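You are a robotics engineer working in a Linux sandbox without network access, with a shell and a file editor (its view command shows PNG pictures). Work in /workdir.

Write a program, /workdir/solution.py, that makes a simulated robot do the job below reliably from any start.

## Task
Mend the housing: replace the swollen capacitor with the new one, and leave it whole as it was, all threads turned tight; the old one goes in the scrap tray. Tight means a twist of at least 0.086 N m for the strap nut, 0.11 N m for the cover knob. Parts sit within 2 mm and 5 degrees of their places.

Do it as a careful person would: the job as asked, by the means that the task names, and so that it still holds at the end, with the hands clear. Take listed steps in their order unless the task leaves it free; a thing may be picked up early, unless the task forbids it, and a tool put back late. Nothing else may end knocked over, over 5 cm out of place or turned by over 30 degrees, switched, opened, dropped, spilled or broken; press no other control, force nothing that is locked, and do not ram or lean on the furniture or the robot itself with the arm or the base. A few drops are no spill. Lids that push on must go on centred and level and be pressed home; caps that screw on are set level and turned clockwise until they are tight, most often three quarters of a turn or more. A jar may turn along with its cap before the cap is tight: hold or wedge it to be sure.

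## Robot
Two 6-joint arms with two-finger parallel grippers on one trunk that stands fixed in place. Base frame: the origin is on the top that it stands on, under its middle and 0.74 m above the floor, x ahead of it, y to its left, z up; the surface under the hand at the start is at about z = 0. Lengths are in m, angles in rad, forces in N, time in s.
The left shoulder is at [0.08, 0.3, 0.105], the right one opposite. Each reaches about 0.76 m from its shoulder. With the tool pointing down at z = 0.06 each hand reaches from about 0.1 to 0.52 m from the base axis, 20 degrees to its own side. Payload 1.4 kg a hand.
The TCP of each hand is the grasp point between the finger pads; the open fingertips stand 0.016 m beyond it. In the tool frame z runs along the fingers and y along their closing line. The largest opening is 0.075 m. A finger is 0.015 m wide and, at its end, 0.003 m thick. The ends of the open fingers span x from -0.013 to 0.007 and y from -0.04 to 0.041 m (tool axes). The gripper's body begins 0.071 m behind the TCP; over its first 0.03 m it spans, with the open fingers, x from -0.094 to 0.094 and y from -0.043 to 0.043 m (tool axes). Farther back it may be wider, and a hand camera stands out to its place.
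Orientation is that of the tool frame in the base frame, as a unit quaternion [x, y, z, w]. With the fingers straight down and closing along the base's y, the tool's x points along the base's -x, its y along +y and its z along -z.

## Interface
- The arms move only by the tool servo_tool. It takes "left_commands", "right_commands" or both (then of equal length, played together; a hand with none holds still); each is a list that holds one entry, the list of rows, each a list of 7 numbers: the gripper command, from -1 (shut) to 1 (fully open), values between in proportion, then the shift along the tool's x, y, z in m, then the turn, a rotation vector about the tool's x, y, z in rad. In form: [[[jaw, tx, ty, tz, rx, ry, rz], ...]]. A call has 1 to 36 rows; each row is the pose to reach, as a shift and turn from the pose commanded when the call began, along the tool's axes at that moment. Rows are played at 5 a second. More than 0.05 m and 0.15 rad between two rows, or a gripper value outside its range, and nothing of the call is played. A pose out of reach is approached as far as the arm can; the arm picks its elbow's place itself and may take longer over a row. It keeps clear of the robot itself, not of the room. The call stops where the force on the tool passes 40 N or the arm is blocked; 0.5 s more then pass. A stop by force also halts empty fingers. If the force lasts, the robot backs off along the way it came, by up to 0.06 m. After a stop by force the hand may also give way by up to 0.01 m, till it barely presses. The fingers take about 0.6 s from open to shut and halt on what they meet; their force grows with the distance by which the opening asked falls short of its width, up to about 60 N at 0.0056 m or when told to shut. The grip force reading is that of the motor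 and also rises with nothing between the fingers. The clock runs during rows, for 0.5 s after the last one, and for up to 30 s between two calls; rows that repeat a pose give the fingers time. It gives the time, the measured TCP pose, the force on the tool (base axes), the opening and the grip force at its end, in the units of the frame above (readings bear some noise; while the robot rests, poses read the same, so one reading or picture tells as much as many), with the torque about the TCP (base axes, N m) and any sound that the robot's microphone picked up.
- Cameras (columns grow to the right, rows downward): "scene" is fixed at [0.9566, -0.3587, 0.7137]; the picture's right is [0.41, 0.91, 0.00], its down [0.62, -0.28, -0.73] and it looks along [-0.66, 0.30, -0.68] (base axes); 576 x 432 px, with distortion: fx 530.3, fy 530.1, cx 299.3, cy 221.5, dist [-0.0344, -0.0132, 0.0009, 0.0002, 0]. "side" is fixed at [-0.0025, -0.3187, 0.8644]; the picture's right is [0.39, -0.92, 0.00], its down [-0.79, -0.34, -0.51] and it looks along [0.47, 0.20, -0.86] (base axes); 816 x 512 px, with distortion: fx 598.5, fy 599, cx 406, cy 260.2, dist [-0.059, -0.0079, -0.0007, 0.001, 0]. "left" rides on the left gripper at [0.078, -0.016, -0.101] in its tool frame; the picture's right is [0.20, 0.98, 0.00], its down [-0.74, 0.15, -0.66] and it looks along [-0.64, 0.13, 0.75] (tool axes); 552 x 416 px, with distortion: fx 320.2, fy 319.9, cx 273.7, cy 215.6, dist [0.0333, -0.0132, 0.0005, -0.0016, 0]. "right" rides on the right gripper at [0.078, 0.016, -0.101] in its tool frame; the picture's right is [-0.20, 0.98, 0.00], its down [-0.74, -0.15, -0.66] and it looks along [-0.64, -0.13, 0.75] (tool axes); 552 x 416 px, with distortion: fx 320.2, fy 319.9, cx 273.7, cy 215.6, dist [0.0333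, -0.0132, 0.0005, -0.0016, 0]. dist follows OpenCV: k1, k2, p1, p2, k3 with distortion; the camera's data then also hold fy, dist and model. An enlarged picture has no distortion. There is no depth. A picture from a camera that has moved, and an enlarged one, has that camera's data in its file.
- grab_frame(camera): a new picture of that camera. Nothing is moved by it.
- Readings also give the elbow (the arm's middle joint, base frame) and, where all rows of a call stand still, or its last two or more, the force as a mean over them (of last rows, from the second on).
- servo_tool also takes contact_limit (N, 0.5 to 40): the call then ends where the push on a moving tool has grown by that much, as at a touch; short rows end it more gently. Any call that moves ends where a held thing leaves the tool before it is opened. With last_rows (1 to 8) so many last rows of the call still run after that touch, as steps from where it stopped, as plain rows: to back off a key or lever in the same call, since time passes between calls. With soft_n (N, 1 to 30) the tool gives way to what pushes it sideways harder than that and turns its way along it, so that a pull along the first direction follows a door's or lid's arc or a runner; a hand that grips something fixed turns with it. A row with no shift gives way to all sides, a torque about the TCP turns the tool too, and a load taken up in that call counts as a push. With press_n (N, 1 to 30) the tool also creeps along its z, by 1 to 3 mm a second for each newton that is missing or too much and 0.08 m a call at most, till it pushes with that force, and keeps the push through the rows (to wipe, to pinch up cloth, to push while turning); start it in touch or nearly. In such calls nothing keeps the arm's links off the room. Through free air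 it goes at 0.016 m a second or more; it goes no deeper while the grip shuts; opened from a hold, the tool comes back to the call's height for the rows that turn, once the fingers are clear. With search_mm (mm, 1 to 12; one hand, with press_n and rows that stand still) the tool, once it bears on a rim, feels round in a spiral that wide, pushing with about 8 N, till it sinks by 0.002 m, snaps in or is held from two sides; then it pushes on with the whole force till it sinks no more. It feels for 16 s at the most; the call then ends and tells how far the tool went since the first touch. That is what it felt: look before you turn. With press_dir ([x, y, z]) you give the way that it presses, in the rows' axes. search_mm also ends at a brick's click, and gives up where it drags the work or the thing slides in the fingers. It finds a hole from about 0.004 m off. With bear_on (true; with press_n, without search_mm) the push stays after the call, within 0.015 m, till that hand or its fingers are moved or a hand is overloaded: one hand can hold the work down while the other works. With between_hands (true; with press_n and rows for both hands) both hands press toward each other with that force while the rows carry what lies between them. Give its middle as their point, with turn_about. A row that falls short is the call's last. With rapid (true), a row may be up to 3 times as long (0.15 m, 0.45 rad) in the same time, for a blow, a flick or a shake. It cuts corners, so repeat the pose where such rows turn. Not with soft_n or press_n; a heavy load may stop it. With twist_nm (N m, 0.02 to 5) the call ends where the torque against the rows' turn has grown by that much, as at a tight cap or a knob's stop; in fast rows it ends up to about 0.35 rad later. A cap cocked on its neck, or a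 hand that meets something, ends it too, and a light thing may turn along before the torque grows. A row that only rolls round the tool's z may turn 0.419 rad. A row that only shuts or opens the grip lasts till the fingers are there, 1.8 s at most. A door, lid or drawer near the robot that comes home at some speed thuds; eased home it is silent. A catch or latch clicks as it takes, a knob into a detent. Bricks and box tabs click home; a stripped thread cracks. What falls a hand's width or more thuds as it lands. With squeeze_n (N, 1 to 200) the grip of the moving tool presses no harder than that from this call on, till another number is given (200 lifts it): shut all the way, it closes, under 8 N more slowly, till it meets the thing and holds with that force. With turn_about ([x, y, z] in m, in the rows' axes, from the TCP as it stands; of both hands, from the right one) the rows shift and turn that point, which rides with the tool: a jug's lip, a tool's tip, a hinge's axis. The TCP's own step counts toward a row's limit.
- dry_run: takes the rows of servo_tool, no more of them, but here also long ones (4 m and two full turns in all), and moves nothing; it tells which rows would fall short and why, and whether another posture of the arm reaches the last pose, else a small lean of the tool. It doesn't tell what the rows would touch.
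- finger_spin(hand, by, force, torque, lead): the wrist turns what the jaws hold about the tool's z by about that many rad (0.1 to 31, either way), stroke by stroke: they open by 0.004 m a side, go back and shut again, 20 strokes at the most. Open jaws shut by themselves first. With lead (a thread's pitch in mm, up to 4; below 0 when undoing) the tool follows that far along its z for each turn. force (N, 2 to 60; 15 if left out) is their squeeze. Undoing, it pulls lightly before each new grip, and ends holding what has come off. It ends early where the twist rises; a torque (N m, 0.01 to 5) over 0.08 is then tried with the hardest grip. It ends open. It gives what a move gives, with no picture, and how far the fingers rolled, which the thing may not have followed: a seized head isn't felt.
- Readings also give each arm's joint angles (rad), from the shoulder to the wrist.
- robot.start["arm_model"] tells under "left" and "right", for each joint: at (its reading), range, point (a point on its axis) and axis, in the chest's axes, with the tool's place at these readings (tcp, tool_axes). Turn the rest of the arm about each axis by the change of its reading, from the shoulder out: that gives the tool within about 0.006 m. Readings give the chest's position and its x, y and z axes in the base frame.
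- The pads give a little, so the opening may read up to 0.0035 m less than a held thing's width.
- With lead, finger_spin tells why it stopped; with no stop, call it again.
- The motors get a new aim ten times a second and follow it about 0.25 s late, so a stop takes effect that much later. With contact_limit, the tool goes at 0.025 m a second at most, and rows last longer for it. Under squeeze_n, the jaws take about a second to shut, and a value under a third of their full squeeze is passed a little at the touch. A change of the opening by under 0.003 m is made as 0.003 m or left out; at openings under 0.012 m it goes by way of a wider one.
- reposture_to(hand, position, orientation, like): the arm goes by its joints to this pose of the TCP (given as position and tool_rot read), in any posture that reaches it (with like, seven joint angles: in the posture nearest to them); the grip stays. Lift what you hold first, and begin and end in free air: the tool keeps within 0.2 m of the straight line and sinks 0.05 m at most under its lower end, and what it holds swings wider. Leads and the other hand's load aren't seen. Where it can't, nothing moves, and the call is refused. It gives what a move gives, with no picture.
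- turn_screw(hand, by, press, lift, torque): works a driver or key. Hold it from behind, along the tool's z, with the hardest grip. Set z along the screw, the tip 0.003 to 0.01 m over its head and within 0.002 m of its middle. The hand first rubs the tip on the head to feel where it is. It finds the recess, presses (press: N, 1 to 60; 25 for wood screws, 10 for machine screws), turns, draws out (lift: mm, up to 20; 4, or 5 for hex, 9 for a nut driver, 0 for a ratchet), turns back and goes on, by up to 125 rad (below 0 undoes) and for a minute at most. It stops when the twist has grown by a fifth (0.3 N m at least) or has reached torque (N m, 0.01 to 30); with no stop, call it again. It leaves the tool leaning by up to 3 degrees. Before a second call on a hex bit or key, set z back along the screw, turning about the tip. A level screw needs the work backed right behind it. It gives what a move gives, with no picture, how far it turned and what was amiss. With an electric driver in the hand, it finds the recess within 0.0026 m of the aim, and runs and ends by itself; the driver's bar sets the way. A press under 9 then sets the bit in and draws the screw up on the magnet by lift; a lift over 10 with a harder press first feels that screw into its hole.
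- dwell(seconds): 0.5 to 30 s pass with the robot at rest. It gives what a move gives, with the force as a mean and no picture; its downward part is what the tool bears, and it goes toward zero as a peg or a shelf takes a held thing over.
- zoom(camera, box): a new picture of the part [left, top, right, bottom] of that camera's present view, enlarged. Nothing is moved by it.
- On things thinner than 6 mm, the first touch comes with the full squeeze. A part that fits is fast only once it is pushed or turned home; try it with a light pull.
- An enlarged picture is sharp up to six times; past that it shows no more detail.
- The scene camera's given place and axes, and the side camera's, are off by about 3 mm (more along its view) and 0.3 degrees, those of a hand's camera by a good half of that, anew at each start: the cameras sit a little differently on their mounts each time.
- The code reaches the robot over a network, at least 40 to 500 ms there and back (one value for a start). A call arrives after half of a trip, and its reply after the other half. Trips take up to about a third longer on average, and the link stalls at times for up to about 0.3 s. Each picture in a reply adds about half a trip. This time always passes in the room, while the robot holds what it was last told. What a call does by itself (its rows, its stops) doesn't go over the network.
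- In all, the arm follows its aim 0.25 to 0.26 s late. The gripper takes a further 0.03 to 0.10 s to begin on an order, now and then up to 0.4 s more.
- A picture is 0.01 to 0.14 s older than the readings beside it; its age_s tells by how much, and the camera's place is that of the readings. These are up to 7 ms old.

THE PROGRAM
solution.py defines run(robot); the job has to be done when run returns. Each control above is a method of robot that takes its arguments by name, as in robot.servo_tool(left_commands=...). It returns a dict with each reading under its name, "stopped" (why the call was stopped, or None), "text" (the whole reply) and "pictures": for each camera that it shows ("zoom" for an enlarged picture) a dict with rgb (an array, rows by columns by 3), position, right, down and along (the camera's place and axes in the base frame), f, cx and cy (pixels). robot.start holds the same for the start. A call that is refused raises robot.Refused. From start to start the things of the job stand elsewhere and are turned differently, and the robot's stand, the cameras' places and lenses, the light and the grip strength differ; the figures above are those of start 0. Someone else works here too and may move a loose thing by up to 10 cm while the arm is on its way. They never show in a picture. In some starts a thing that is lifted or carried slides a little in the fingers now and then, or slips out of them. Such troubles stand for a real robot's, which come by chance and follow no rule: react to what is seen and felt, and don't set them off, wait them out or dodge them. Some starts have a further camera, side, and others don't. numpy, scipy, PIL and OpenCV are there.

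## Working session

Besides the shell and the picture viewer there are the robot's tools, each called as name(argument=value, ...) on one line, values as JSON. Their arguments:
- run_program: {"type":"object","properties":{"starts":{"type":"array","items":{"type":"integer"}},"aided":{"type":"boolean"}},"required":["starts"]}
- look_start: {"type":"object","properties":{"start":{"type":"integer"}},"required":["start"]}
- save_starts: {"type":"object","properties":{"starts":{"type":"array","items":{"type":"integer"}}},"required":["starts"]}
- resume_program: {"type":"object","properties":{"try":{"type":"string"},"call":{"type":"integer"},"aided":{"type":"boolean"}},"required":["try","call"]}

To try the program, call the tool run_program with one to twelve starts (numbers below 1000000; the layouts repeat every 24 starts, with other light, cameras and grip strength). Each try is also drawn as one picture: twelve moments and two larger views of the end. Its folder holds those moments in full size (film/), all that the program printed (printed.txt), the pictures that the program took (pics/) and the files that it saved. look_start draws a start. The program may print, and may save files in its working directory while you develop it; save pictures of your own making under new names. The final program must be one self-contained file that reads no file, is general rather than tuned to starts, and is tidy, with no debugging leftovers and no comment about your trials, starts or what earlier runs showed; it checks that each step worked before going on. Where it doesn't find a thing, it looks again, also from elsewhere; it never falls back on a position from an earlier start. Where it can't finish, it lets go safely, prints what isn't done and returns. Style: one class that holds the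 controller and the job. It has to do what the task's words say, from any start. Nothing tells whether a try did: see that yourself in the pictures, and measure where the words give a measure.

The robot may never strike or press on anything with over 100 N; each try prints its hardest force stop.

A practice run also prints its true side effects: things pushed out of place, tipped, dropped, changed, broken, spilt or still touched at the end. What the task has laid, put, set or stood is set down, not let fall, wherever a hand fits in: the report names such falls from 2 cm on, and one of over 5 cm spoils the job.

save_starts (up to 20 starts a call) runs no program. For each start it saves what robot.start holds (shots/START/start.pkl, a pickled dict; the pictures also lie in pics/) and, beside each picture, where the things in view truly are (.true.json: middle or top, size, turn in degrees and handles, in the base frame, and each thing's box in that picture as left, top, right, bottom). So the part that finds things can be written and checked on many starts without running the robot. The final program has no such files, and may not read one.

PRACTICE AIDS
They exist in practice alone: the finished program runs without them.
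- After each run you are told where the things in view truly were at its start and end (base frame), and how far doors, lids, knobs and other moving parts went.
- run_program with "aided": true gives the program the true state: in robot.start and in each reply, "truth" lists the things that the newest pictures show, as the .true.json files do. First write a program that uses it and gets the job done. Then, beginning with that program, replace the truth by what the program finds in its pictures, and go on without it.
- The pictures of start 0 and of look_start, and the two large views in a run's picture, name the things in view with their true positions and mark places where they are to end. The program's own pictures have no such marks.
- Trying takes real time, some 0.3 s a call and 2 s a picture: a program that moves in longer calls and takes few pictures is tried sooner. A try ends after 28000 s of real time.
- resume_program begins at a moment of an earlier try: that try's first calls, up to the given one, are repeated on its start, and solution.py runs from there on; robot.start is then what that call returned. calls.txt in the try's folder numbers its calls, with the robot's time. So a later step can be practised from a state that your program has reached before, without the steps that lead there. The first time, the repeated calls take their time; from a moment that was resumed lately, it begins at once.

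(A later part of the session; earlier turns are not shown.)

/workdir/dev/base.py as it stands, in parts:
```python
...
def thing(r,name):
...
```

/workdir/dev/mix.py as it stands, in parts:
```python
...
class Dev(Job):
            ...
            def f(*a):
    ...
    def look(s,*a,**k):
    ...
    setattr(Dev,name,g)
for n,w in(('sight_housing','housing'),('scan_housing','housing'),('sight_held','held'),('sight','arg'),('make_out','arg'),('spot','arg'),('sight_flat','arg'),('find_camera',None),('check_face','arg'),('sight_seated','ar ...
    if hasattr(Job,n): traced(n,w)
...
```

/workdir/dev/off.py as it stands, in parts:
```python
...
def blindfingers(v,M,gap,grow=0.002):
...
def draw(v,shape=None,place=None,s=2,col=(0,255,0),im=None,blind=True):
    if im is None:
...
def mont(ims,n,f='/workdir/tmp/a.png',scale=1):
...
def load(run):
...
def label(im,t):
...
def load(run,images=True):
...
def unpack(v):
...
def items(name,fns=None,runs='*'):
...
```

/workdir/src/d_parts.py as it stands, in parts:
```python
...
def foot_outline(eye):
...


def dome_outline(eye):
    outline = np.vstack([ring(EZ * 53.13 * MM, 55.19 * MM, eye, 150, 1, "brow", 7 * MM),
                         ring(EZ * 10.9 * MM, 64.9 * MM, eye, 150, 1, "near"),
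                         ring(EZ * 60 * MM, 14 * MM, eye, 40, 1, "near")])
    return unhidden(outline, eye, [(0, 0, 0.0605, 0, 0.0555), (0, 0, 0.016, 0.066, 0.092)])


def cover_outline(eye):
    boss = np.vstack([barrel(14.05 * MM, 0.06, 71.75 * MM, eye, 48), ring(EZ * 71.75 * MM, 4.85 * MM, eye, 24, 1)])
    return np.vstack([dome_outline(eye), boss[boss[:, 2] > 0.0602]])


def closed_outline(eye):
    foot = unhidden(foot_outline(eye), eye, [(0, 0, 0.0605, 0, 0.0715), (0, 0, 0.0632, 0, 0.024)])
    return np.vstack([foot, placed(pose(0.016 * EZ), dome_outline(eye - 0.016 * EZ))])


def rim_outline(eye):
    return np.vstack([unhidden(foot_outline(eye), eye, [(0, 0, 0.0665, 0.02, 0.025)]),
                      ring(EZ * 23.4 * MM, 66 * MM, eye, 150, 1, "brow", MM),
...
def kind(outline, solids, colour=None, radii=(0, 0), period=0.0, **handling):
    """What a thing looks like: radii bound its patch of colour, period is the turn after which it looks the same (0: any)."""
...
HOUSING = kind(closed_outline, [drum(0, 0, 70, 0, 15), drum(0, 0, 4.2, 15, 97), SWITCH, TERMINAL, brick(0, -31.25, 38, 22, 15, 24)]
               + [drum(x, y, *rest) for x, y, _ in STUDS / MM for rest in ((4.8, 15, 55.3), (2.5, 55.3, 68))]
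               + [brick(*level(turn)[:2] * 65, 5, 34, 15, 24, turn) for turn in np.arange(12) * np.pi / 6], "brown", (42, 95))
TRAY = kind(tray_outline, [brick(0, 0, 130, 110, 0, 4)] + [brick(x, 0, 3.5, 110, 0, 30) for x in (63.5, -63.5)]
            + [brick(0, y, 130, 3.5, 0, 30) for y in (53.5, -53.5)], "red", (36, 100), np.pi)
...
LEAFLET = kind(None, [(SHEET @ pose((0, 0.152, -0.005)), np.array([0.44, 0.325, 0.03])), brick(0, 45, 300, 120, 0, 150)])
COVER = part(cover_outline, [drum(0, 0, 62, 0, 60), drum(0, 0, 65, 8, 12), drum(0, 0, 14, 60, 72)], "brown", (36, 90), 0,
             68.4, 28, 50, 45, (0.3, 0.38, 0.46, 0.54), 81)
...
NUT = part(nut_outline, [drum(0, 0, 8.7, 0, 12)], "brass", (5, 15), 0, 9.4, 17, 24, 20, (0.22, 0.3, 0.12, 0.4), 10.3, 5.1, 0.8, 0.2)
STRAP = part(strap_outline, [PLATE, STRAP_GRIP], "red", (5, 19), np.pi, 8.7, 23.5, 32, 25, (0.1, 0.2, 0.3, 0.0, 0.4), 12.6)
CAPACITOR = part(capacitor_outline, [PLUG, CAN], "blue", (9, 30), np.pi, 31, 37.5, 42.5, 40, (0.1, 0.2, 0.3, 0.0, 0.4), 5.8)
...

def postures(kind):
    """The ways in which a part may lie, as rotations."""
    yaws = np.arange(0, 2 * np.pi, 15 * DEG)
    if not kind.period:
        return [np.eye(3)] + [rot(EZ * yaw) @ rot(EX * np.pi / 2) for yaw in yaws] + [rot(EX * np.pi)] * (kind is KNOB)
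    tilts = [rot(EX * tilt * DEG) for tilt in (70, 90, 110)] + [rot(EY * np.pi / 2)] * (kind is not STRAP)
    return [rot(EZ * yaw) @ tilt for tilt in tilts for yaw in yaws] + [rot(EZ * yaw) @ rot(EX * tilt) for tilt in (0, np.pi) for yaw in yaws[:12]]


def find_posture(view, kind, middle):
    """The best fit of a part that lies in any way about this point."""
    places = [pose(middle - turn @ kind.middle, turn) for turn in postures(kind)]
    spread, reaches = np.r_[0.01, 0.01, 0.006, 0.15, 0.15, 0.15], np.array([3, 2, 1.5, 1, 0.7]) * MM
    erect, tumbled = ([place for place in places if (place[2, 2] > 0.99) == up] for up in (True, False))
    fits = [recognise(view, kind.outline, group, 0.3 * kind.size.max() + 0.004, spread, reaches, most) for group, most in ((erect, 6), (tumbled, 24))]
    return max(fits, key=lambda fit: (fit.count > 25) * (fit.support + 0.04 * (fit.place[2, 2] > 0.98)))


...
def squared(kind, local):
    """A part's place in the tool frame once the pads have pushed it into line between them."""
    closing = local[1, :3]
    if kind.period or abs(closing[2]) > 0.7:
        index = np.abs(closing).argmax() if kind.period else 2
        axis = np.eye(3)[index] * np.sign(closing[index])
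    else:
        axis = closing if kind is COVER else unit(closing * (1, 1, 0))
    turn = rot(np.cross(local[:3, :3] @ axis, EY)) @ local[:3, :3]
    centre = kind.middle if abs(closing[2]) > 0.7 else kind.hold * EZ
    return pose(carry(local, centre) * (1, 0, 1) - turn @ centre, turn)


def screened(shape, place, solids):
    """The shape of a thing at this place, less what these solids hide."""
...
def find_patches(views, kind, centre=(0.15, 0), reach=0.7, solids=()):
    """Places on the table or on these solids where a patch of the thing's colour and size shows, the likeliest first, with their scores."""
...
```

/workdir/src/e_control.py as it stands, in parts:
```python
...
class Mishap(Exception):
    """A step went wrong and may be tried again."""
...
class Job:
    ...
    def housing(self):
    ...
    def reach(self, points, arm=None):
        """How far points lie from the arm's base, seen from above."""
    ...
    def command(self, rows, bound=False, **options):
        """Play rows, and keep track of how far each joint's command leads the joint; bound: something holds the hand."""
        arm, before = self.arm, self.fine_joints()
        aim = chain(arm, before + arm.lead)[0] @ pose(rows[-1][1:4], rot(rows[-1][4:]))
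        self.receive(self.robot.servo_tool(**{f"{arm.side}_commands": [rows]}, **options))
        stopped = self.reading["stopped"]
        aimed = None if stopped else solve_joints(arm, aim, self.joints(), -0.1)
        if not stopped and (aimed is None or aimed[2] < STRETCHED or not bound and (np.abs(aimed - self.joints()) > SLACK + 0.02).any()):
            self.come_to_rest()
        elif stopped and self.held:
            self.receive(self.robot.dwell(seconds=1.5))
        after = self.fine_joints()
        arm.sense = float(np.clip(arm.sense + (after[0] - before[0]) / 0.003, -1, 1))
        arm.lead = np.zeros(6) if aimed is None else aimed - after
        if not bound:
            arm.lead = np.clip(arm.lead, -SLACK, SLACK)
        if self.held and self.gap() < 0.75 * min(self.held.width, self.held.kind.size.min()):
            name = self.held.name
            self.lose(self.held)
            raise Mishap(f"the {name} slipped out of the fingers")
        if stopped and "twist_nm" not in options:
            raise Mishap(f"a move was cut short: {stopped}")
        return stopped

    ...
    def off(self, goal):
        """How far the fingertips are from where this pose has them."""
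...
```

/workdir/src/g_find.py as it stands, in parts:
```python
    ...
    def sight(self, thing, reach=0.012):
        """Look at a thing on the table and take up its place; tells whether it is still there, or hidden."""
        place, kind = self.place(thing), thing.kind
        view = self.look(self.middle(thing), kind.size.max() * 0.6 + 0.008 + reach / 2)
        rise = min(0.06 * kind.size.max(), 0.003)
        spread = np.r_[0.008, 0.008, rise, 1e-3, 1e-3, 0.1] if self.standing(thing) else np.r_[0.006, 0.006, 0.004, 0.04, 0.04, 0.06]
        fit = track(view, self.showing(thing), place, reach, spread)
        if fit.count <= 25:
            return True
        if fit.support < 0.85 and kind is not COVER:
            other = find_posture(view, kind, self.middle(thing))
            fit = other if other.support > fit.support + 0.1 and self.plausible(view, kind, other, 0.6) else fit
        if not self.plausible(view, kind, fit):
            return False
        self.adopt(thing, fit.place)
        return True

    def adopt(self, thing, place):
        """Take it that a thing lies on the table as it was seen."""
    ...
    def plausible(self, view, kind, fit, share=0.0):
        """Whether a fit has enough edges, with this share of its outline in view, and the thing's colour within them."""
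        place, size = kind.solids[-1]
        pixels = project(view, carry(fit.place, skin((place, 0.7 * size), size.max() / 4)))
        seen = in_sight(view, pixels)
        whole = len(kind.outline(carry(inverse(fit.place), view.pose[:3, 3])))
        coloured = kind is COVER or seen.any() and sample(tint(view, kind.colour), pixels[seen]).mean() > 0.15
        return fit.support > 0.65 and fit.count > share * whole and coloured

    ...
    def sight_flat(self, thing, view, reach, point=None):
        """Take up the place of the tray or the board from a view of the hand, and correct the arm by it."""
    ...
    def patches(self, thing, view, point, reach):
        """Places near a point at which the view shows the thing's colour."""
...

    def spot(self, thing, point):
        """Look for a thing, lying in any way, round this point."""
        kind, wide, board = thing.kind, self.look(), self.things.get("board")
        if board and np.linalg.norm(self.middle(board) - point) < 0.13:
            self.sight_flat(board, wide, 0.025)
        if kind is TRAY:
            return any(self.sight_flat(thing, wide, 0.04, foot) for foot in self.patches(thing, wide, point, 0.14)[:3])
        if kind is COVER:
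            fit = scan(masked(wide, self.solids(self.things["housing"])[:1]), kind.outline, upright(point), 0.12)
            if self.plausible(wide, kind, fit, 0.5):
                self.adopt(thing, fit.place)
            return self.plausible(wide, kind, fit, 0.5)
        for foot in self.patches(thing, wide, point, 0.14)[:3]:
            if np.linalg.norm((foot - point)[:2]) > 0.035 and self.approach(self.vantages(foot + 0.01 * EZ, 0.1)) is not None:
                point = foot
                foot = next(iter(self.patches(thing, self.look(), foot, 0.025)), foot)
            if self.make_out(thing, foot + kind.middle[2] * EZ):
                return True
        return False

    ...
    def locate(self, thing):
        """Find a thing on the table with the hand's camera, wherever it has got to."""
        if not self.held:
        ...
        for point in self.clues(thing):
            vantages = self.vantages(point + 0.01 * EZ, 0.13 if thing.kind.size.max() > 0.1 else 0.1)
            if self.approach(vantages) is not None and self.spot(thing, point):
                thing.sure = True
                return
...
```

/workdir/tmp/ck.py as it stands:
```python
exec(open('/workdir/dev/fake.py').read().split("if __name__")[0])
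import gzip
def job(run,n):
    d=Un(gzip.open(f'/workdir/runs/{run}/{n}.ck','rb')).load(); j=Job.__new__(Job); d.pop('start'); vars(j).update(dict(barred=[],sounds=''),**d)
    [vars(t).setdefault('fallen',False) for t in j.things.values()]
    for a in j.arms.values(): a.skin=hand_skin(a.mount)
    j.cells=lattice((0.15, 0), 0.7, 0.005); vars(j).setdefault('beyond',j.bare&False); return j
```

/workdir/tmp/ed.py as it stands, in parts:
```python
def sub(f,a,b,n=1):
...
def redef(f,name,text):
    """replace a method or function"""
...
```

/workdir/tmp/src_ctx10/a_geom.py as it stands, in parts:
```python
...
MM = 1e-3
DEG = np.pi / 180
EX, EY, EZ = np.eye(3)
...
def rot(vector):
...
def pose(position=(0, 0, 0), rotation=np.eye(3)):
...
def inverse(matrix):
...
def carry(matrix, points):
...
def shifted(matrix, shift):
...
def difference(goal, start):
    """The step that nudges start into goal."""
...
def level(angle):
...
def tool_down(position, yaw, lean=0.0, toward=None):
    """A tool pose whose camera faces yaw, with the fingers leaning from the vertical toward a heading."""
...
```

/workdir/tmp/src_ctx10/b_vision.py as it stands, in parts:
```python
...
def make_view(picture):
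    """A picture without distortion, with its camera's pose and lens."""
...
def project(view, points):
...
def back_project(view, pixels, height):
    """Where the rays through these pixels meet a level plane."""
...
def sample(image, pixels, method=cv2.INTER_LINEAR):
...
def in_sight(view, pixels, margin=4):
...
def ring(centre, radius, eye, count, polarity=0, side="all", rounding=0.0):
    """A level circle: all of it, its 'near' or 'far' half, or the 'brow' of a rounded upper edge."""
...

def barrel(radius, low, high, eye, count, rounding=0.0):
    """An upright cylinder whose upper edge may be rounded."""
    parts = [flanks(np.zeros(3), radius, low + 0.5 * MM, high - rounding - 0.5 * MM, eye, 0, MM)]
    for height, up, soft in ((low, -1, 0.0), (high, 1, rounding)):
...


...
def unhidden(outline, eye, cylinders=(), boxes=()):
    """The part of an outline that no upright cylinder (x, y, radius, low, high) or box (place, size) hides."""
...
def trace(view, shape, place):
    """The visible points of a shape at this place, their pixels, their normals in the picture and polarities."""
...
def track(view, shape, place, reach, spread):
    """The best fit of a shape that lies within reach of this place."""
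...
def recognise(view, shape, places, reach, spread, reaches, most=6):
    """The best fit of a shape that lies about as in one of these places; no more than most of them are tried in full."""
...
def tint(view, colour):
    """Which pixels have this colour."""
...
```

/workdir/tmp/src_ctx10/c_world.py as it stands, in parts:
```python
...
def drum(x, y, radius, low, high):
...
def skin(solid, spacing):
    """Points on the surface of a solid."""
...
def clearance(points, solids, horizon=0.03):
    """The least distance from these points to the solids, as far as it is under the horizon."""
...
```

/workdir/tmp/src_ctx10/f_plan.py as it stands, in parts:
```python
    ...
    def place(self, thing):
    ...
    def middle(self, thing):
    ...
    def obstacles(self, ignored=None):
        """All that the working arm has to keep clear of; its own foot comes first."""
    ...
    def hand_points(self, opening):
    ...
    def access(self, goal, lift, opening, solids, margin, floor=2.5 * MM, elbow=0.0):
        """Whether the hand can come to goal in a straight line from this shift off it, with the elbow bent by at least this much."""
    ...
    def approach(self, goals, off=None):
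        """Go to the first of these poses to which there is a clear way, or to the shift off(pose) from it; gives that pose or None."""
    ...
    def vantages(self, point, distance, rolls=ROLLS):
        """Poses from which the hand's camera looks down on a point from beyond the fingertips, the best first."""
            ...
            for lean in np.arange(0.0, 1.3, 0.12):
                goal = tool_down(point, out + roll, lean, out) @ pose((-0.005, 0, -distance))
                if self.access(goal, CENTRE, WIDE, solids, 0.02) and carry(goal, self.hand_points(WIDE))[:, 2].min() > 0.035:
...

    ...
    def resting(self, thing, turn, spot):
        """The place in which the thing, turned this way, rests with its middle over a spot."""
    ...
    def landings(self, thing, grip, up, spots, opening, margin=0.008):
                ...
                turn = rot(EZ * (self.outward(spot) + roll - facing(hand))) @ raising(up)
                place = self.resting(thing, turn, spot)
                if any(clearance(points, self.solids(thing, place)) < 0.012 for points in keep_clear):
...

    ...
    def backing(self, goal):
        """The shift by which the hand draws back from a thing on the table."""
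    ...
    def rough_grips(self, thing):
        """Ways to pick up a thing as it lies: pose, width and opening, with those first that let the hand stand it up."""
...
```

```bash
cd /workdir; python3 - <<'E'
exec(open('tmp/ed.py').read())
redef('h','first_grip','''
    def first_grip(self, thing):
        """The best way to pick up a thing as it lies, with nothing else between the fingers; in a tight place they may brush its neighbours."""
        solids, others, grips = self.obstacles(), self.obstacles(thing), self.rough_grips(thing)
        uprights = [(place, size) for place, size in others if place[2, 3] > 0.02]
        floor = min(0.0, carry(self.place(thing), thing.kind.skin)[:, 2].min()) + 2.5 * MM
        for margin, elbow, share in ((2 * MM, 0.4, 1), (MM, 0.0, 1), (0.5 * MM, 0.0, 0.55), (-1.5 * MM, 0.0, 0.45), (-3 * MM, 0.0, 0.45)):
            for goal, width, opening in grips:
                opening = width + share * (opening - width)
                if (self.access(goal, self.backing(goal), opening, solids, margin, floor, elbow)
                        and clearance(carry(goal, self.hand_points(width)), others) > min(margin, -MM)
                        and all(clearance(carry(goal, self.hand_points(part * width)), uprights) > min(margin, 0) for part in (0, 0.5))):
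                    return goal, width, opening
        if self.barred:
            self.barred = []
            return self.first_grip(thing)
        thing.sure = False
        raise Mishap(f"the {thing.name} lies where the hand cannot take it")
''')
E
cat > tmp/p4.py <<'E'
exec(open('/workdir/tmp/p2.py').read().split("if __name__=='__main__' and")[0])
import collections
rng=np.random.default_rng(int(sys.argv[1])); name=sys.argv[2]; N=int(sys.argv[3]); where=sys.argv[4]
step={'nut 2':14,'strap':12,'new capacitor':11,'knob':16}[name]; res=collections.Counter()
for k in range(N):
    run=rng.choice(['041_start121','041_start122','041_start124','041_start125','041_start126','041_start127','041_start128']); j=job(run,step); t=j.things[name]; t.holder='table'; t.sure=True
    others=j.obstacles(t); P=postures(t.kind)
    for tries in range(9999):
        if t.kind.period: R=rot(EZ*rng.uniform(0,7))@(np.eye(3),rot(EX*np.pi/2),rot(EX*np.pi/2),rot(EX*np.pi),rot(EY*np.pi/2))[rng.integers(5 if t.kind is CAPACITOR else 3)]
        else: R=rot(EZ*rng.uniform(0,7))@(np.eye(3),rot(EX*np.pi/2))[rng.integers(2)]
        r=.06*np.sqrt(rng.random()) if where=='in' else rng.uniform(.07,.2); sp=j.housing()[:3,3]+r*level(rng.uniform(0,7))+(where=='in')*.0152*EZ
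        t.local=j.resting(t,R,sp); c=clearance(carry(t.local,t.kind.skin),others[:] if where!='in' else [o for o in others if not np.allclose(o[1],(.07,.015)) ] if 0 else [o for o in others if not(len(o[1])==2 and o[1][0]==.07)])
        if 0<c<(.004 if k%2 else 1) and j.bare[np.linalg.norm(j.cells-sp*(1,1,0),axis=1).argmin()]: break
    t0=time.time()
    try:
        g,w,o=j.first_grip(t); c=clearance(carry(g,j.hand_points(o)),j.obstacles()); key='ok' if o>w+.015 else 'narrow' if c>0 else 'brush'
    except Mishap: key='FAIL'
    res[key]+=1
    if key=='FAIL': print(run,(carry(inverse(j.housing()),j.middle(t))*1e3).round(),'tilt %.0f'%(np.arccos(R[2,2])/DEG),'r %.0f'%(j.reach(sp)*1e3),'%.0fs'%(time.time()-t0),flush=True)
print(name,where,dict(res))
E
(timeout 550 python3 tmp/p4.py 1 "nut 2" 30 in; timeout 250 python3 tmp/p4.py 1 "strap" 24 out) > tmp/o1.txt 2>&1 & (timeout 280 python3 tmp/p4.py 1 "nut 2" 30 out;  timeout 280 python3 tmp/p4.py 1 "new capacitor" 24 out ) > tmp/o2.txt 2>&1; wait; cat tmp/o1.txt tmp/o2.txt
```

```text
nut 2 in {'ok': 28, 'brush': 2}
strap out {'ok': 23, 'brush': 1}
nut 2 out {'ok': 27, 'brush': 2, 'narrow': 1}
new capacitor out {'ok': 24}
```

```bash
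cd /workdir; ls runs/043_start129/pics/*.png | tail -16 | sed 's/.*\///' | tr '\n' ' '; python3 tmp/s.py 4 0.75 043_start129 $(ls runs/043_start129/pics/*left.png | tail -12 | sed 's/.*pics/pics/'); grep -n "def raising" -A6 src/a_geom.py; grep -n "def back_project" -A6 src/b_vision.py
```

```text
728_zoom.png 729_zoom.png 733_left.png 734_scene.png 735_side.png 737_left.png 738_scene.png 739_side.png 741_left.png 743_left.png 745_left.png 747_left.png 749_left.png 751_left.png 755_left.png 757_left.png 110:def raising(direction):
111-    """The least rotation that makes this direction point up."""
112-    axis = np.cross(direction, EZ)
113-    size = np.linalg.norm(axis)
114-    return rot((axis / size if size > 1e-6 else EX) * np.arctan2(size, direction[2]))
115-
116-
23:def back_project(view, pixels, height):
24-    """Where the rays through these pixels meet a level plane."""
25-    flat = (np.asarray(pixels, float) - view.centre) / view.focal
26-    rays = np.concatenate([flat, np.ones_like(flat[..., :1])], -1) @ view.pose[:3, :3].T
27-    return view.pose[:3, 3] + rays * ((height - view.pose[2, 3]) / np.minimum(rays[..., 2:], -1e-3))
28-
29-
```

View /workdir/tmp/a.png

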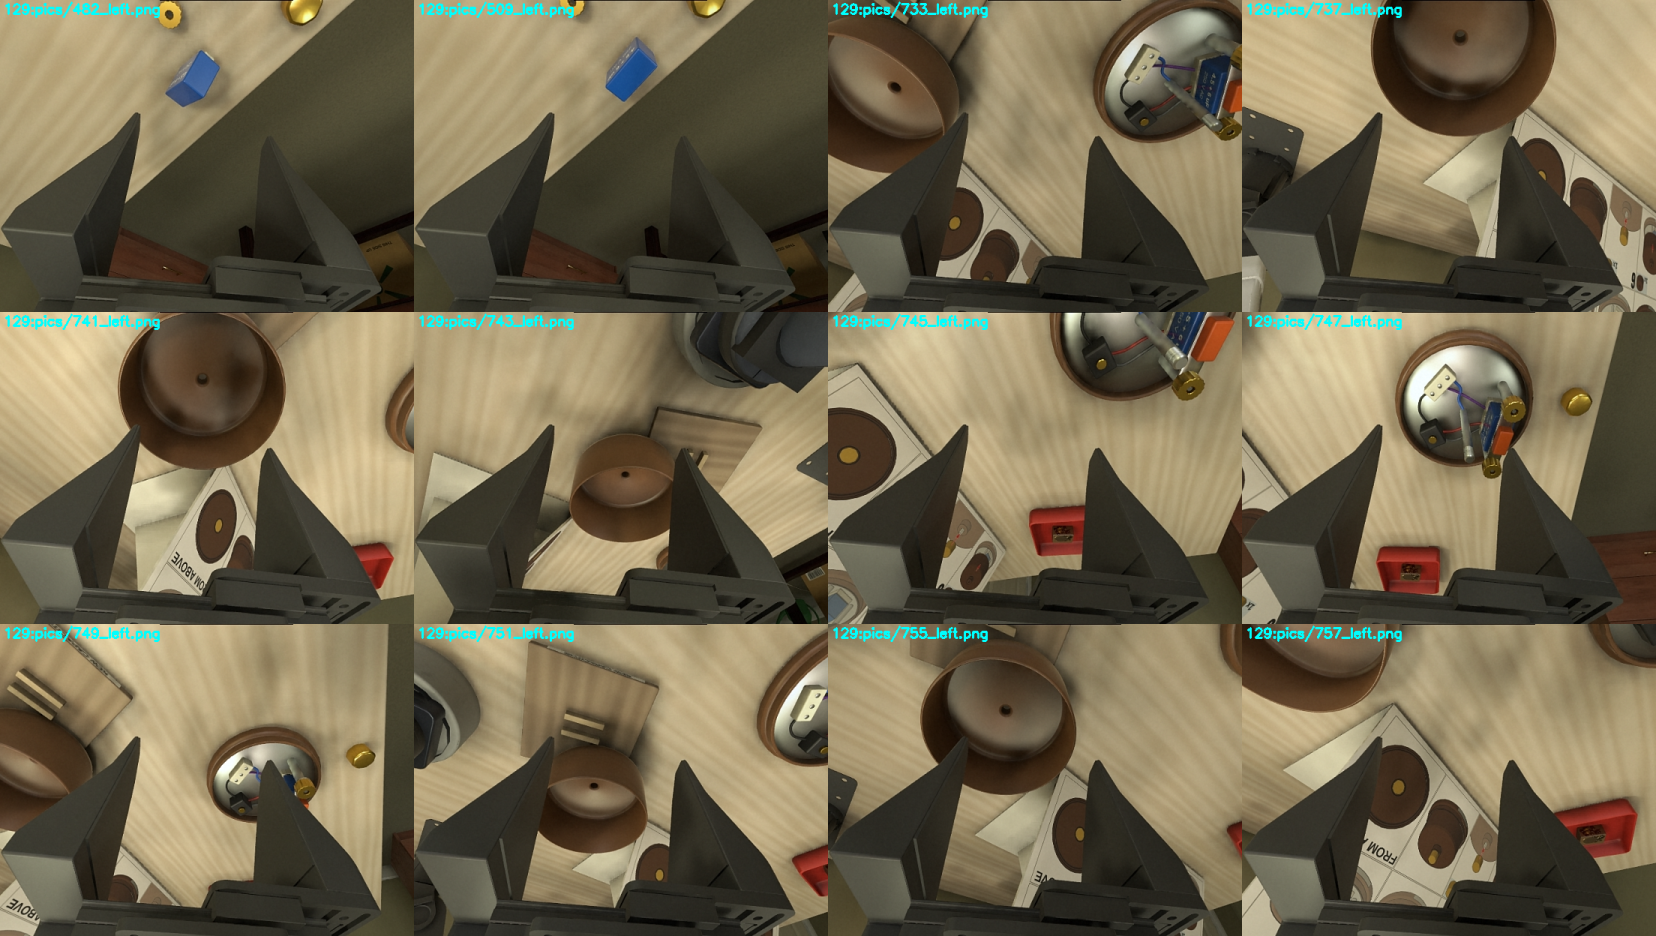

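```bash
cd /workdir; cat > tmp/p5.py <<'E'
exec(open('/workdir/dev/off.py').read())
R='/workdir/runs/043_start129/pics/'
def crop(f,x,y,h): 
    im=cv2.imread(f)[...,::-1]; im=np.pad(im,((200,200),(200,200),(0,0)))[y-h+200:y+h+200,x-h+200:x+h+200]; return cv2.resize(im,(440,440),interpolation=cv2.INTER_CUBIC)
ims=[crop(R+'743_left.png',280,230,85),crop(R+'751_left.png',245,232,85),crop(R+'755_left.png',230,120,115)]
v=[l.split()[-5:] for l in open('/workdir/runs/041_start121/trace.txt') if 'sight ' in l and 'cover' in l]; print(v)
d=load('041_start121',False); S=[s for s in d.sights if s.name=='cover']; print([(s.fn,s.v) for s in S])
for s in [s for s in S if s.fn in('sight','sight_held')][:3]:
    im=unpack(d.views[s.v]).rgb; ims.append(cv2.resize(im,(440,332)))
mont(ims,3)
E
python3 tmp/p5.py; grep -n "def load" -A16 dev/off.py; cat runs/043_start129/pics/743_left.json | tr -d ' \n' | cut -c1-400
```

```text
[['n207', 'v92', 'err[90.', '39.', '-1.]'], ['n201', 'v95', 'err[-3.', '1.', '-2.]'], ['n178', 'v96', 'err[-3.', '1.', '-1.]']]
[('sight_held', 24), ('sight', 92), ('spot', 93), ('spot', 94), ('sight', 95), ('sight', 96), ('sight_held', 97), ('sight_seated', 99)]
46:def load(run):
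47-    d=pickle.load(open(glob.glob(f'/workdir/runs/{run}/log.pkl')[0],'rb')); V=[]
48-    for x in d['views']:
49-        v=SimpleNamespace(**x); v.image=cv2.GaussianBlur(np.log(v.rgb.astype(np.float32)+16),(0,0),0.9); V.append(v)
50-    d['views']=V; return SimpleNamespace(**d)
51-def label(im,t):
52-    im=np.ascontiguousarray(im).copy(); cv2.putText(im,str(t),(4,18),0,0.6,(0,255,255),2); return im
53-def truths(k):
54-    T={}
55-    for f in glob.glob(f'/workdir/shots/{k}/pics/*.true.json'):
56-        for t in json.load(open(f))['things']: T[t['name']]=t
57-    return T
58-KINDS={k:globals()[k] for k in 'HOUSING TRAY BOARD LEAFLET COVER KNOB NUT STRAP CAPACITOR SWOLLEN'.split()}
59-class Un(pickle.Unpickler):
60-    def persistent_load(s,k): return KINDS[k]
61:def load(run,images=True):
62-    d=Un(open(glob.glob(f'/workdir/runs/{run}/log.pkl')[0],'rb')).load(); V={}
63-    for x in d['views']:
64-        v=SimpleNamespace(**x); V[v.n]=v
65-        if images: v.image=cv2.GaussianBlur(np.log(v.rgb.astype(np.float32)+16),(0,0),0.9)
66-    d['views']=V; return SimpleNamespace(**d)
67:def load(run,images=True):
68-    f=open(glob.glob(f'/workdir/runs/{run}/log.pkl')[0],'rb'); d=SimpleNamespace(views={},calls=[],sights=[])
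69-    while True:
70-        try: k,x=Un(f).load()
71-        except Exception: break
72-        if k=='call': d.calls.append(x)
73-        elif k=='sight': d.sights.append(SimpleNamespace(**x))
74-        else: v=d.views[x['n']]=SimpleNamespace(**x); v.packed=True; images and unpack(v)
75-    return d
76-def unpack(v):
77-    if v.packed: v.rgb=cv2.imdecode(v.rgb,-1); v.blind=cv2.imdecode(v.blind,-1); v.image=cv2.GaussianBlur(np.log(v.rgb.astype(np.float32)+16),(0,0),0.9); v.packed=False
78-    return v
79-def items(name,fns=None,runs='*'):
80-    out=[]
81-    for f in sorted(glob.glob(f'/workdir/tmp/items/{name}_{runs}.pkl')):
82-        for d in pickle.load(open(f,'rb')):
83-            if fns and d['fn'] not in fns: continue
{"position":[0.0281,-0.0918,0.2421],"right":[-0.4281,0.9019,0.0581],"down":[0.7033,0.2921,0.6482],"along":[0.5676,0.3183,-0.7593],"f":320.2,"cx":273.7,"cy":215.6,"fy":319.9,"dist":[0.0333,-0.0132,0.0005,-0.0016,0],"model":"radial","age_s":0.03}
```

View /workdir/tmp/a.png

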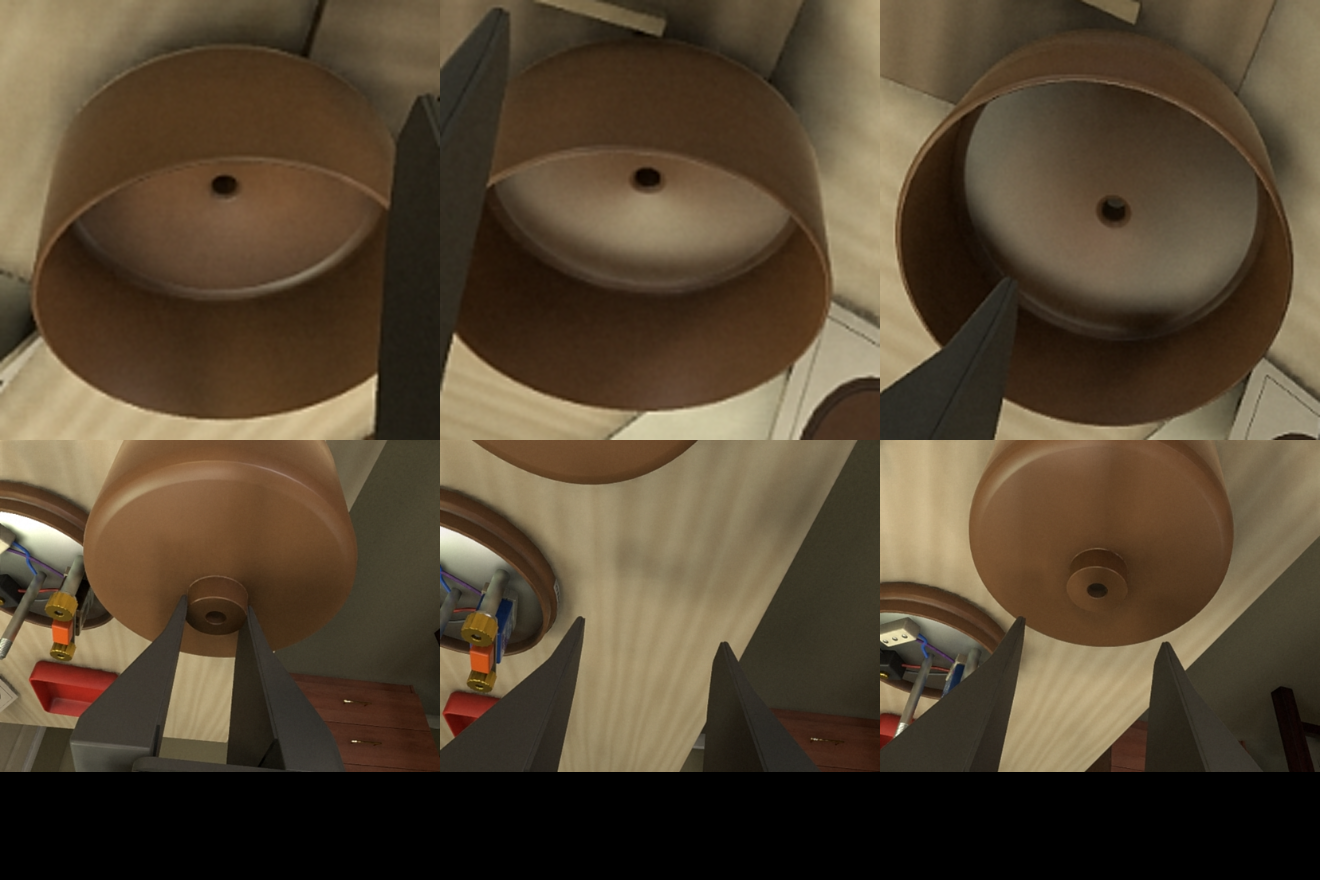

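```bash
cd /workdir; for f in runs/0[2-4]*/trace.txt; do grep -q DROP $f || grep -H -E "!! .*(slipped|left the tool)" $f; done | sed -e 's/runs.//; s/.trace.txt//; s/!! Mishap//; s/a move was cut short: stopped in row/cut/; s/ out of the fingers//; s/>play>play>command>command//; s/>play>command>command//' | awk '{k=$0; sub(/^[0-9]+_/,"",k); if(!s[k]++) print}' | cut -c1-170; grep -n -B1 "left the tool" runs/043_start129/calls.txt | cut -c1-220 | head; grep -c . runs/043_start129/calls.txt; sed -n 200,203p runs/043_start129/calls.txt | cut -c1-200
```

```text
032_start20:31 53  the new capacitor slipped @ prepare>stand_up>set_down>approach
033_start83:410 801  cut 14 (left hand): the held thing left the tool; the com @ put_on>start_thread>seat>rests>stroke>stroke
041_start123:246 521  the nut 2 slipped @ take_off>park>set_down>approach
041_start123:824 1182  the nut 2 slipped @ put_on>start_thread>seat>travel>approach
041_start123:841 1209  the nut 2 slipped @ put_on>start_thread>seat>travel>approach
041_start123:864 1254  the nut 2 slipped @ put_on>fetch>stand_up>set_down>approach
041_start125:610 1142  cut 4 (left hand): the held thing left the tool; the comm @ put_on>start_thread>seat>travel>approach
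041_start125:611 1145  the knob slipped @ put_on>fetch>stand_up>set_down>approach
701
200 373.0 s servo_tool
201 373.9 s servo_tool
202 375.4 s servo_tool
203 376.4 s servo_tool
```

```bash
cd /workdir; python3 - <<'E'
exec(open('tmp/ed.py').read())
redef('d','dome_outline','')
redef('d','cover_outline','''
def cover_outline(eye):
    boss = np.vstack([barrel(14.05 * MM, 0.06, 71.75 * MM, eye, 48), ring(EZ * 71.75 * MM, 4.85 * MM, eye, 24, 1)])
    boss = np.vstack([boss[boss[:, 2] > 0.0602], ring(EZ * 60 * MM, 14 * MM, eye, 40, 1, "near")])
    shell = unhidden(barrel(62.2 * MM, 0, 60.13 * MM, eye, 150, 7 * MM, 2.5 * MM), eye, [(0, 0, 0.014, 0.06, 0.072)])
    hole_shows = eye[2] < -0.01 and np.linalg.norm(eye[:2]) * 0.058 / (0.058 - eye[2]) < 0.052
    return np.vstack([shell, unhidden(boss, eye, [(0, 0, 0.0605, 0, 0.0555)]), ring(EZ * 58 * MM, 4.85 * MM, eye, 24 * hole_shows, 1)])
''')
redef('d','closed_outline','''
def closed_outline(eye):
    foot = unhidden(foot_outline(eye), eye, [(0, 0, 0.0605, 0, 0.0715), (0, 0, 0.0632, 0, 0.024)])
    dome = np.vstack([ring(EZ * 69.13 * MM, 55.19 * MM, eye, 150, 1, "brow", 7 * MM),
                      ring(EZ * 26.9 * MM, 64.9 * MM, eye, 150, 1, "near"), ring(EZ * 76 * MM, 14 * MM, eye, 40, 1, "near")])
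    return np.vstack([foot, unhidden(dome, eye, [(0, 0, 0.0605, 0.016, 0.0715), (0, 0, 0.016, 0.082, 0.108)])])
''')
sub('b','def barrel(radius, low, high, eye, count, rounding=0.0):','def barrel(radius, low, high, eye, count, rounding=0.0, spacing=MM):')
sub('b','high - rounding - 0.5 * MM, eye, 0, MM)]','high - rounding - 0.5 * MM, eye, 0, spacing)]')
E
cat > tmp/p6.py <<'E'
exec(open('/workdir/dev/off.py').read())
old={}; exec(''.join(open(f).read() for f in sorted(glob.glob('/workdir/tmp/src_ctx10/[a-d]_*.py'))),old)
rim=HOUSING.solids
for run in sorted(glob.glob('/workdir/runs/041_*')):
    run=run.split('/')[-1]; d=load(run,False); out=[]
    for s in [s for s in d.sights if s.name=='cover' and s.fn in('sight_held','sight_seated','sight')][-3:]:
        v=unpack(d.views[s.v]); P=s.prior; sh=lambda f:f
        if s.fn=='sight_held': v.pose=v.mount; spread=np.r_[2*MM,.6*MM,MM,.002,.002,.005]
        elif s.fn=='sight': spread=np.r_[.008,.008,.003,1e-3,1e-3,.1]
        else: spread=np.r_[.3*MM,.3*MM,4*MM,.02,.02,.02]; sh=lambda f:screened(f,P,[(shifted(P,-.016*EZ)@a,b) for a,b in rim[-12:]])
        a,b=[track(v,sh(f),P,.005,spread) for f in(old['cover_outline'],cover_outline)]; e=difference(b.place,a.place)
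        out.append('%s %.2f/%.2f n%d/%d d%s %.1f'%(s.fn[6:10],a.support,b.support,a.count,b.count,(e[:3]*1e3).round(1),np.linalg.norm(e[3:])/DEG)+(' h%.1f'%((b.place[2,3]-P[2,3])*1e3) if s.fn=='sight_seated' else ''))
    print(' | '.join(out).replace('  ',' '))
E
python3 tmp/p6.py
```

```text
 0.93/0.94 n176/234 d[-0.5 -0.3 0.3] 0.1 | held 0.85/0.83 n135/189 d[ 0.8 0.2 -0.5] 0.1 | seat 0.96/0.96 n181/223 d[-0.4 -0.  0.2] 0.2 h-0.0
 0.95/0.90 n178/238 d[-0. -0. -0.1] 0.0 | held 0.83/0.78 n140/196 d[ 0.7 -0.4 -0.7] 0.2 | seat 0.89/0.90 n184/226 d[-0.4 0.1 0.2] 0.1 h-0.2
 0.96/0.95 n179/232 d[-0.2 -0.1 0.2] 0.0 | held 0.96/0.98 n134/188 d[ 0.5 0.1 -0.4] 0.1 | seat 0.90/0.92 n185/222 d[-0.3 -0.1 0.1] 0.1 h0.1
held 0.93/0.95 n134/187 d[ 0.5 -0.1 -0.4] 0.1
 0.92/0.91 n176/237 d[-0.5 -0.  0.1] 0.1 | held 0.91/0.87 n131/185 d[ 0.5 -0.1 -0.3] 0.1 | seat 0.87/0.86 n185/221 d[-0.1 0. -0.1] 0.1 h-0.2
 0.90/0.84 n177/226 d[-0.2 0.2 -0. ] 0.1 | held 0.83/0.86 n132/184 d[ 0.8 -0.1 -0.2] 0.0 | seat 0.88/0.88 n191/211 d[-0.1 0.  0. ] 0.1 h-0.3
 0.80/0.74 n175/232 d[-0.5 0.1 0.3] 0.0 | held 0.87/0.76 n134/187 d[ 0.9 0.2 -0.7] 0.1 | seat 0.93/0.91 n186/220 d[-0.1 -0.  0. ] 0.0 h-0.1
 0.98/0.96 n177/233 d[-0.4 -0.1 0.2] 0.0 | held 0.90/0.95 n134/187 d[ 0.5 0.2 -0.4] 0.2 | seat 0.94/0.95 n190/217 d[-0.2 -0.  0. ] 0.1 h0.1
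 0.83/0.95 n173/230 d[-0.5 0.4 0.2] 0.0 | held 0.77/0.94 n138/190 d[ 0.4 -0.1 -0.5] 0.2 | seat 0.91/0.91 n189/214 d[-0.1 0.1 -0. ] 0.1 h-0.2
 0.96/0.94 n175/231 d[-0.3 0.2 0.1] 0.1 | held 0.79/0.86 n131/186 d[ 0.9 -0.1 -0.4] 0.1 | seat 0.92/0.93 n185/220 d[-0.3 0.  0.1] 0.2 h0.1
```

```bash
cd /workdir; python3 - <<'E'
exec(open('tmp/ed.py').read())
sub('d',"[drum(0, 0, 62, 0, 60), drum(0, 0, 65, 8, 12), drum(0, 0, 14, 60, 72)]","[drum(0, 0, 62.2, 0, 56), drum(0, 0, 58, 56, 60), drum(0, 0, 14, 60, 72)]")
redef('d','postures','''
def postures(kind):
    """The ways in which a part may lie, as rotations."""
    yaws = np.arange(0, 2 * np.pi, 15 * DEG)
    if kind.period:
        tilts = [rot(EX * tilt * DEG) for tilt in (70, 90, 110)] + [rot(EY * np.pi / 2)] * (kind is not STRAP)
        return [rot(EZ * yaw) @ tilt for tilt in tilts for yaw in yaws] + [rot(EZ * yaw) @ rot(EX * tilt) for tilt in (0, np.pi) for yaw in yaws[:12]]
    propped = [rot(EZ * yaw) @ rot(EX * tilt * DEG) for tilt in (14, 30, 164) for yaw in yaws[::3]] * (kind is COVER)
    return [np.eye(3)] + [rot(EZ * yaw) @ rot(EX * np.pi / 2) for yaw in yaws] + [rot(EX * np.pi)] * (kind is not NUT) + propped
''')
redef('d','find_posture','''
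def resting(kind, turn, spot):
    """The place in which a thing, turned this way, rests with its middle over a spot."""
    return pose(spot - np.r_[(turn @ kind.middle)[:2], (kind.skin @ turn[2]).min()], turn)


def find_posture(view, kind, place):
    """The best fit of a part that lies in any way on the same ground, and along the same line of sight, as at this place."""
    pixel, ground, places = project(view, carry(place, kind.middle)), carry(place, kind.skin)[:, 2].min() * EZ, []
    for turn in postures(kind):
        middle = back_project(view, pixel, carry(resting(kind, turn, ground), kind.middle)[2])
        places.append(pose(middle - turn @ kind.middle, turn))
    spread, reaches = np.r_[0.01, 0.01, 0.006, 0.15, 0.15, 0.15], np.array([10, 6, 4, 2.5, 1.5] if kind is COVER else [3, 2, 1.5, 1, 0.7]) * MM
    erect, tumbled = ([place for place in places if (place[2, 2] > 0.99) == up] for up in (True, False))
    fits = [recognise(view, kind.outline, group, 0.3 * kind.size.max() + 0.004, spread, reaches, most) for group, most in ((erect, 6), (tumbled, 24))]
    return max(fits, key=lambda fit: (fit.count > 25) * (fit.support + 0.04 * (fit.place[2, 2] > 0.98)))
''')
redef('f','resting','')
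sub('f','self.resting(thing, turn, spot)','resting(thing.kind, turn, spot)')
sub('d','''    closing = local[1, :3]
    if kind.period or abs(closing[2]) > 0.7:''','''    closing = local[1, :3]
    if kind is COVER and abs(local[1, 3]) > 0.04:
        return local
    if kind.period or abs(closing[2]) > 0.7:''')
sub('f',"goal = tool_down(point, out + roll, lean, out) @ pose((-0.005, 0, -distance))","goal = tool_down(point, out + roll, lean, out) @ pose((max(-0.005, 0.4 * distance - 0.06), 0, -distance))")
sub('g','''        if fit.support < 0.85 and kind is not COVER:
            other = find_posture(view, kind, self.middle(thing))
''','''        if fit.support < (0.7 if kind is COVER else 0.85):
            other = find_posture(view, kind, place)
''')
redef('g','spot','''
    def spot(self, thing, point):
        """Look for a thing, lying in any way, round this point."""
        kind, wide, board = thing.kind, self.look(), self.things.get("board")
        if board and np.linalg.norm(self.middle(board) - point) < 0.13:
            self.sight_flat(board, wide, 0.025)
        feet = self.patches(thing, wide, point, 0.14)[:3]
        if kind is TRAY:
            return any(self.sight_flat(thing, wide, 0.04, foot) for foot in feet)
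        for foot in feet + [point] * (kind is COVER):
            if np.linalg.norm((foot - point)[:2]) > 0.035 and self.look_down(thing, foot):
                point = foot
                foot = next(iter(self.patches(thing, self.look(), foot, 0.025)), foot)
            if self.make_out(thing, pose(foot)):
                return True
        return False
''')
redef('g','make_out','''
    def make_out(self, thing, place):
        """Look closely at how a part lies about this place; tells whether it is there."""
        kind, fits = thing.kind, []
        while len(fits) < 2 and not (fits and fits[0].support > 0.9):
            view = self.look(carry(place, kind.middle), kind.size.max() * 0.6 + 0.02)
            fit = find_posture(view, kind, place)
            if not self.plausible(view, kind, fit, 0.6):
                break
            fits.append(fit)
            place = fit.place
        if fits:
            self.adopt(thing, max(fits, key=lambda entry: entry.support).place)
        return bool(fits)

    def look_down(self, thing, point):
        """Bring the hand's camera over a point of the table, high enough for this thing; tells whether the arm got there."""
        distance = 0.19 if thing.kind is COVER else 0.13 if thing.kind is TRAY else 0.1
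        return self.approach(self.vantages(point + 0.01 * EZ, distance)) is not None
''')
sub('g','''            vantages = self.vantages(point + 0.01 * EZ, 0.13 if thing.kind.size.max() > 0.1 else 0.1)
            if self.approach(vantages) is not None and self.spot(thing, point):
''','''            if self.look_down(thing, point) and self.spot(thing, point):
''')
sub('g','''        place, size = kind.solids[-1]
        pixels''','''        place, size = kind.solids[0 if kind is COVER else -1]
        pixels''')
sub('g','''coloured = kind is COVER or seen.any() and''','''coloured = seen.any() and''')
E
cat > tmp/p7.py <<'E'
exec(open('/workdir/tmp/ck.py').read())
R='/workdir/runs/043_start129/pics/'; ims=[]
def pic(n):
    p=json.load(open(R+n+'.json')); p['rgb']=np.ascontiguousarray(cv2.imread(R+n+'.png')[...,::-1]); return make_view(p)
j=job('041_start121',15); M=j.arms['left'].mount; V=[]
for n in '733 737 741 743 751 755'.split():
    v=pic(n+'_left'); blindfingers(v,v.pose@inverse(M),.075); V.append((n,v,np.array([.192,.001,0])))
d=load('042_start3',False); S=[s for s in d.sights if s.name=='cover' and s.fn=='spot']
for s in S:
    v=unpack(d.views[s.v]); T=[t for n,t in v.truth.items() if n=='housing cover'][0]; V.append((s.v,v,np.array(T['centre'])*(1,1,0)))
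d=load('041_start121',False)
for k in (93,94,95): v=unpack(d.views[k]); V.append((k,v,np.array(v.truth['housing cover']['centre'])*(1,1,0)))
for n,v,c in V:
    if not in_sight(v,project(v,c+.036*EZ)[None],0)[0]: continue
    t0=time.time(); P=find_patches([v],COVER,c,.08); foot=P[0][0] if P else c+(.02,.01,0); f=find_posture(v,COVER,pose(foot))
    place,size=COVER.solids[0]; px=project(v,carry(f.place,skin((place,.7*size),size.max()/4))); col=sample(tint(v,'brown'),px[in_sight(v,px)]).mean()
    print(n,'patch',[((p-c)[:2]*1e3).round() for p,s in P[:1]],'%.2f'%P[0][1] if P else '','sup %.2f n%d/%d tilt %.0f'%(f.support,f.count,len(cover_outline(carry(inverse(f.place),v.pose[:3,3]))),np.arccos(f.place[2,2])/DEG),((carry(f.place,COVER.middle)-c)*1e3).round(),'col %.2f %.1fs'%(col,time.time()-t0))
    ims.append(label(draw(v,cover_outline,f.place,1),n))
mont(ims,4,scale=.7)
E
python3 tmp/p7.py
```

```text
733 patch [array([10., 28.])] 0.59 sup 0.97 n145/275 tilt 177 [-6.  6. 35.] col 0.58 0.5s
737 patch [array([10., 28.])] 0.44 sup 0.93 n140/258 tilt 176 [ 4.  8. 33.] col 0.44 0.4s
741 patch [array([-8., 10.])] 0.73 sup 0.89 n216/256 tilt 178 [ 5.  9. 31.] col 0.74 0.7s
743 patch [array([10., -8.])] 0.95 sup 0.92 n222/278 tilt 179 [ 8. 11. 33.] col 0.98 0.5s
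751 patch [array([-8., 28.])] 0.68 sup 0.93 n209/278 tilt 177 [-2.  5. 29.] col 0.59 0.6s
755 patch [array([ 46., -44.])] 0.39 sup 0.55 n280/300 tilt 31 [10.  2. 56.] col 0.35 0.8s
105 patch [array([10., -8.])] 0.93 sup 0.93 n207/293 tilt 10 [ 2.  0. 46.] col 0.90 0.6s
106 patch [array([ 10., -26.])] 0.87 sup 0.89 n218/301 tilt 10 [ 3.  0. 46.] col 1.00 0.8s
107 patch [array([10., 10.])] 0.90 sup 0.95 n212/296 tilt 10 [ 2. -1. 46.] col 0.87 0.6s
108 patch [array([10., -8.])] 0.94 sup 0.90 n221/301 tilt 10 [ 2.  0. 47.] col 0.99 0.7s
111 patch [array([28., 10.])] 0.94 sup 0.90 n197/301 tilt 9 [ 2. -1. 45.] col 0.78 0.7s
112 patch [array([10., 10.])] 0.94 sup 0.93 n226/298 tilt 10 [ 2. -1. 46.] col 0.90 0.6s
94 patch [array([-26.,  10.])] 0.92 sup 0.84 n293/299 tilt 1 [-4.  1. 35.] col 0.95 0.8s
95 patch [array([10., 10.])] 0.95 sup 0.91 n241/301 tilt 1 [-3.  1. 34.] col 0.99 0.6s
```

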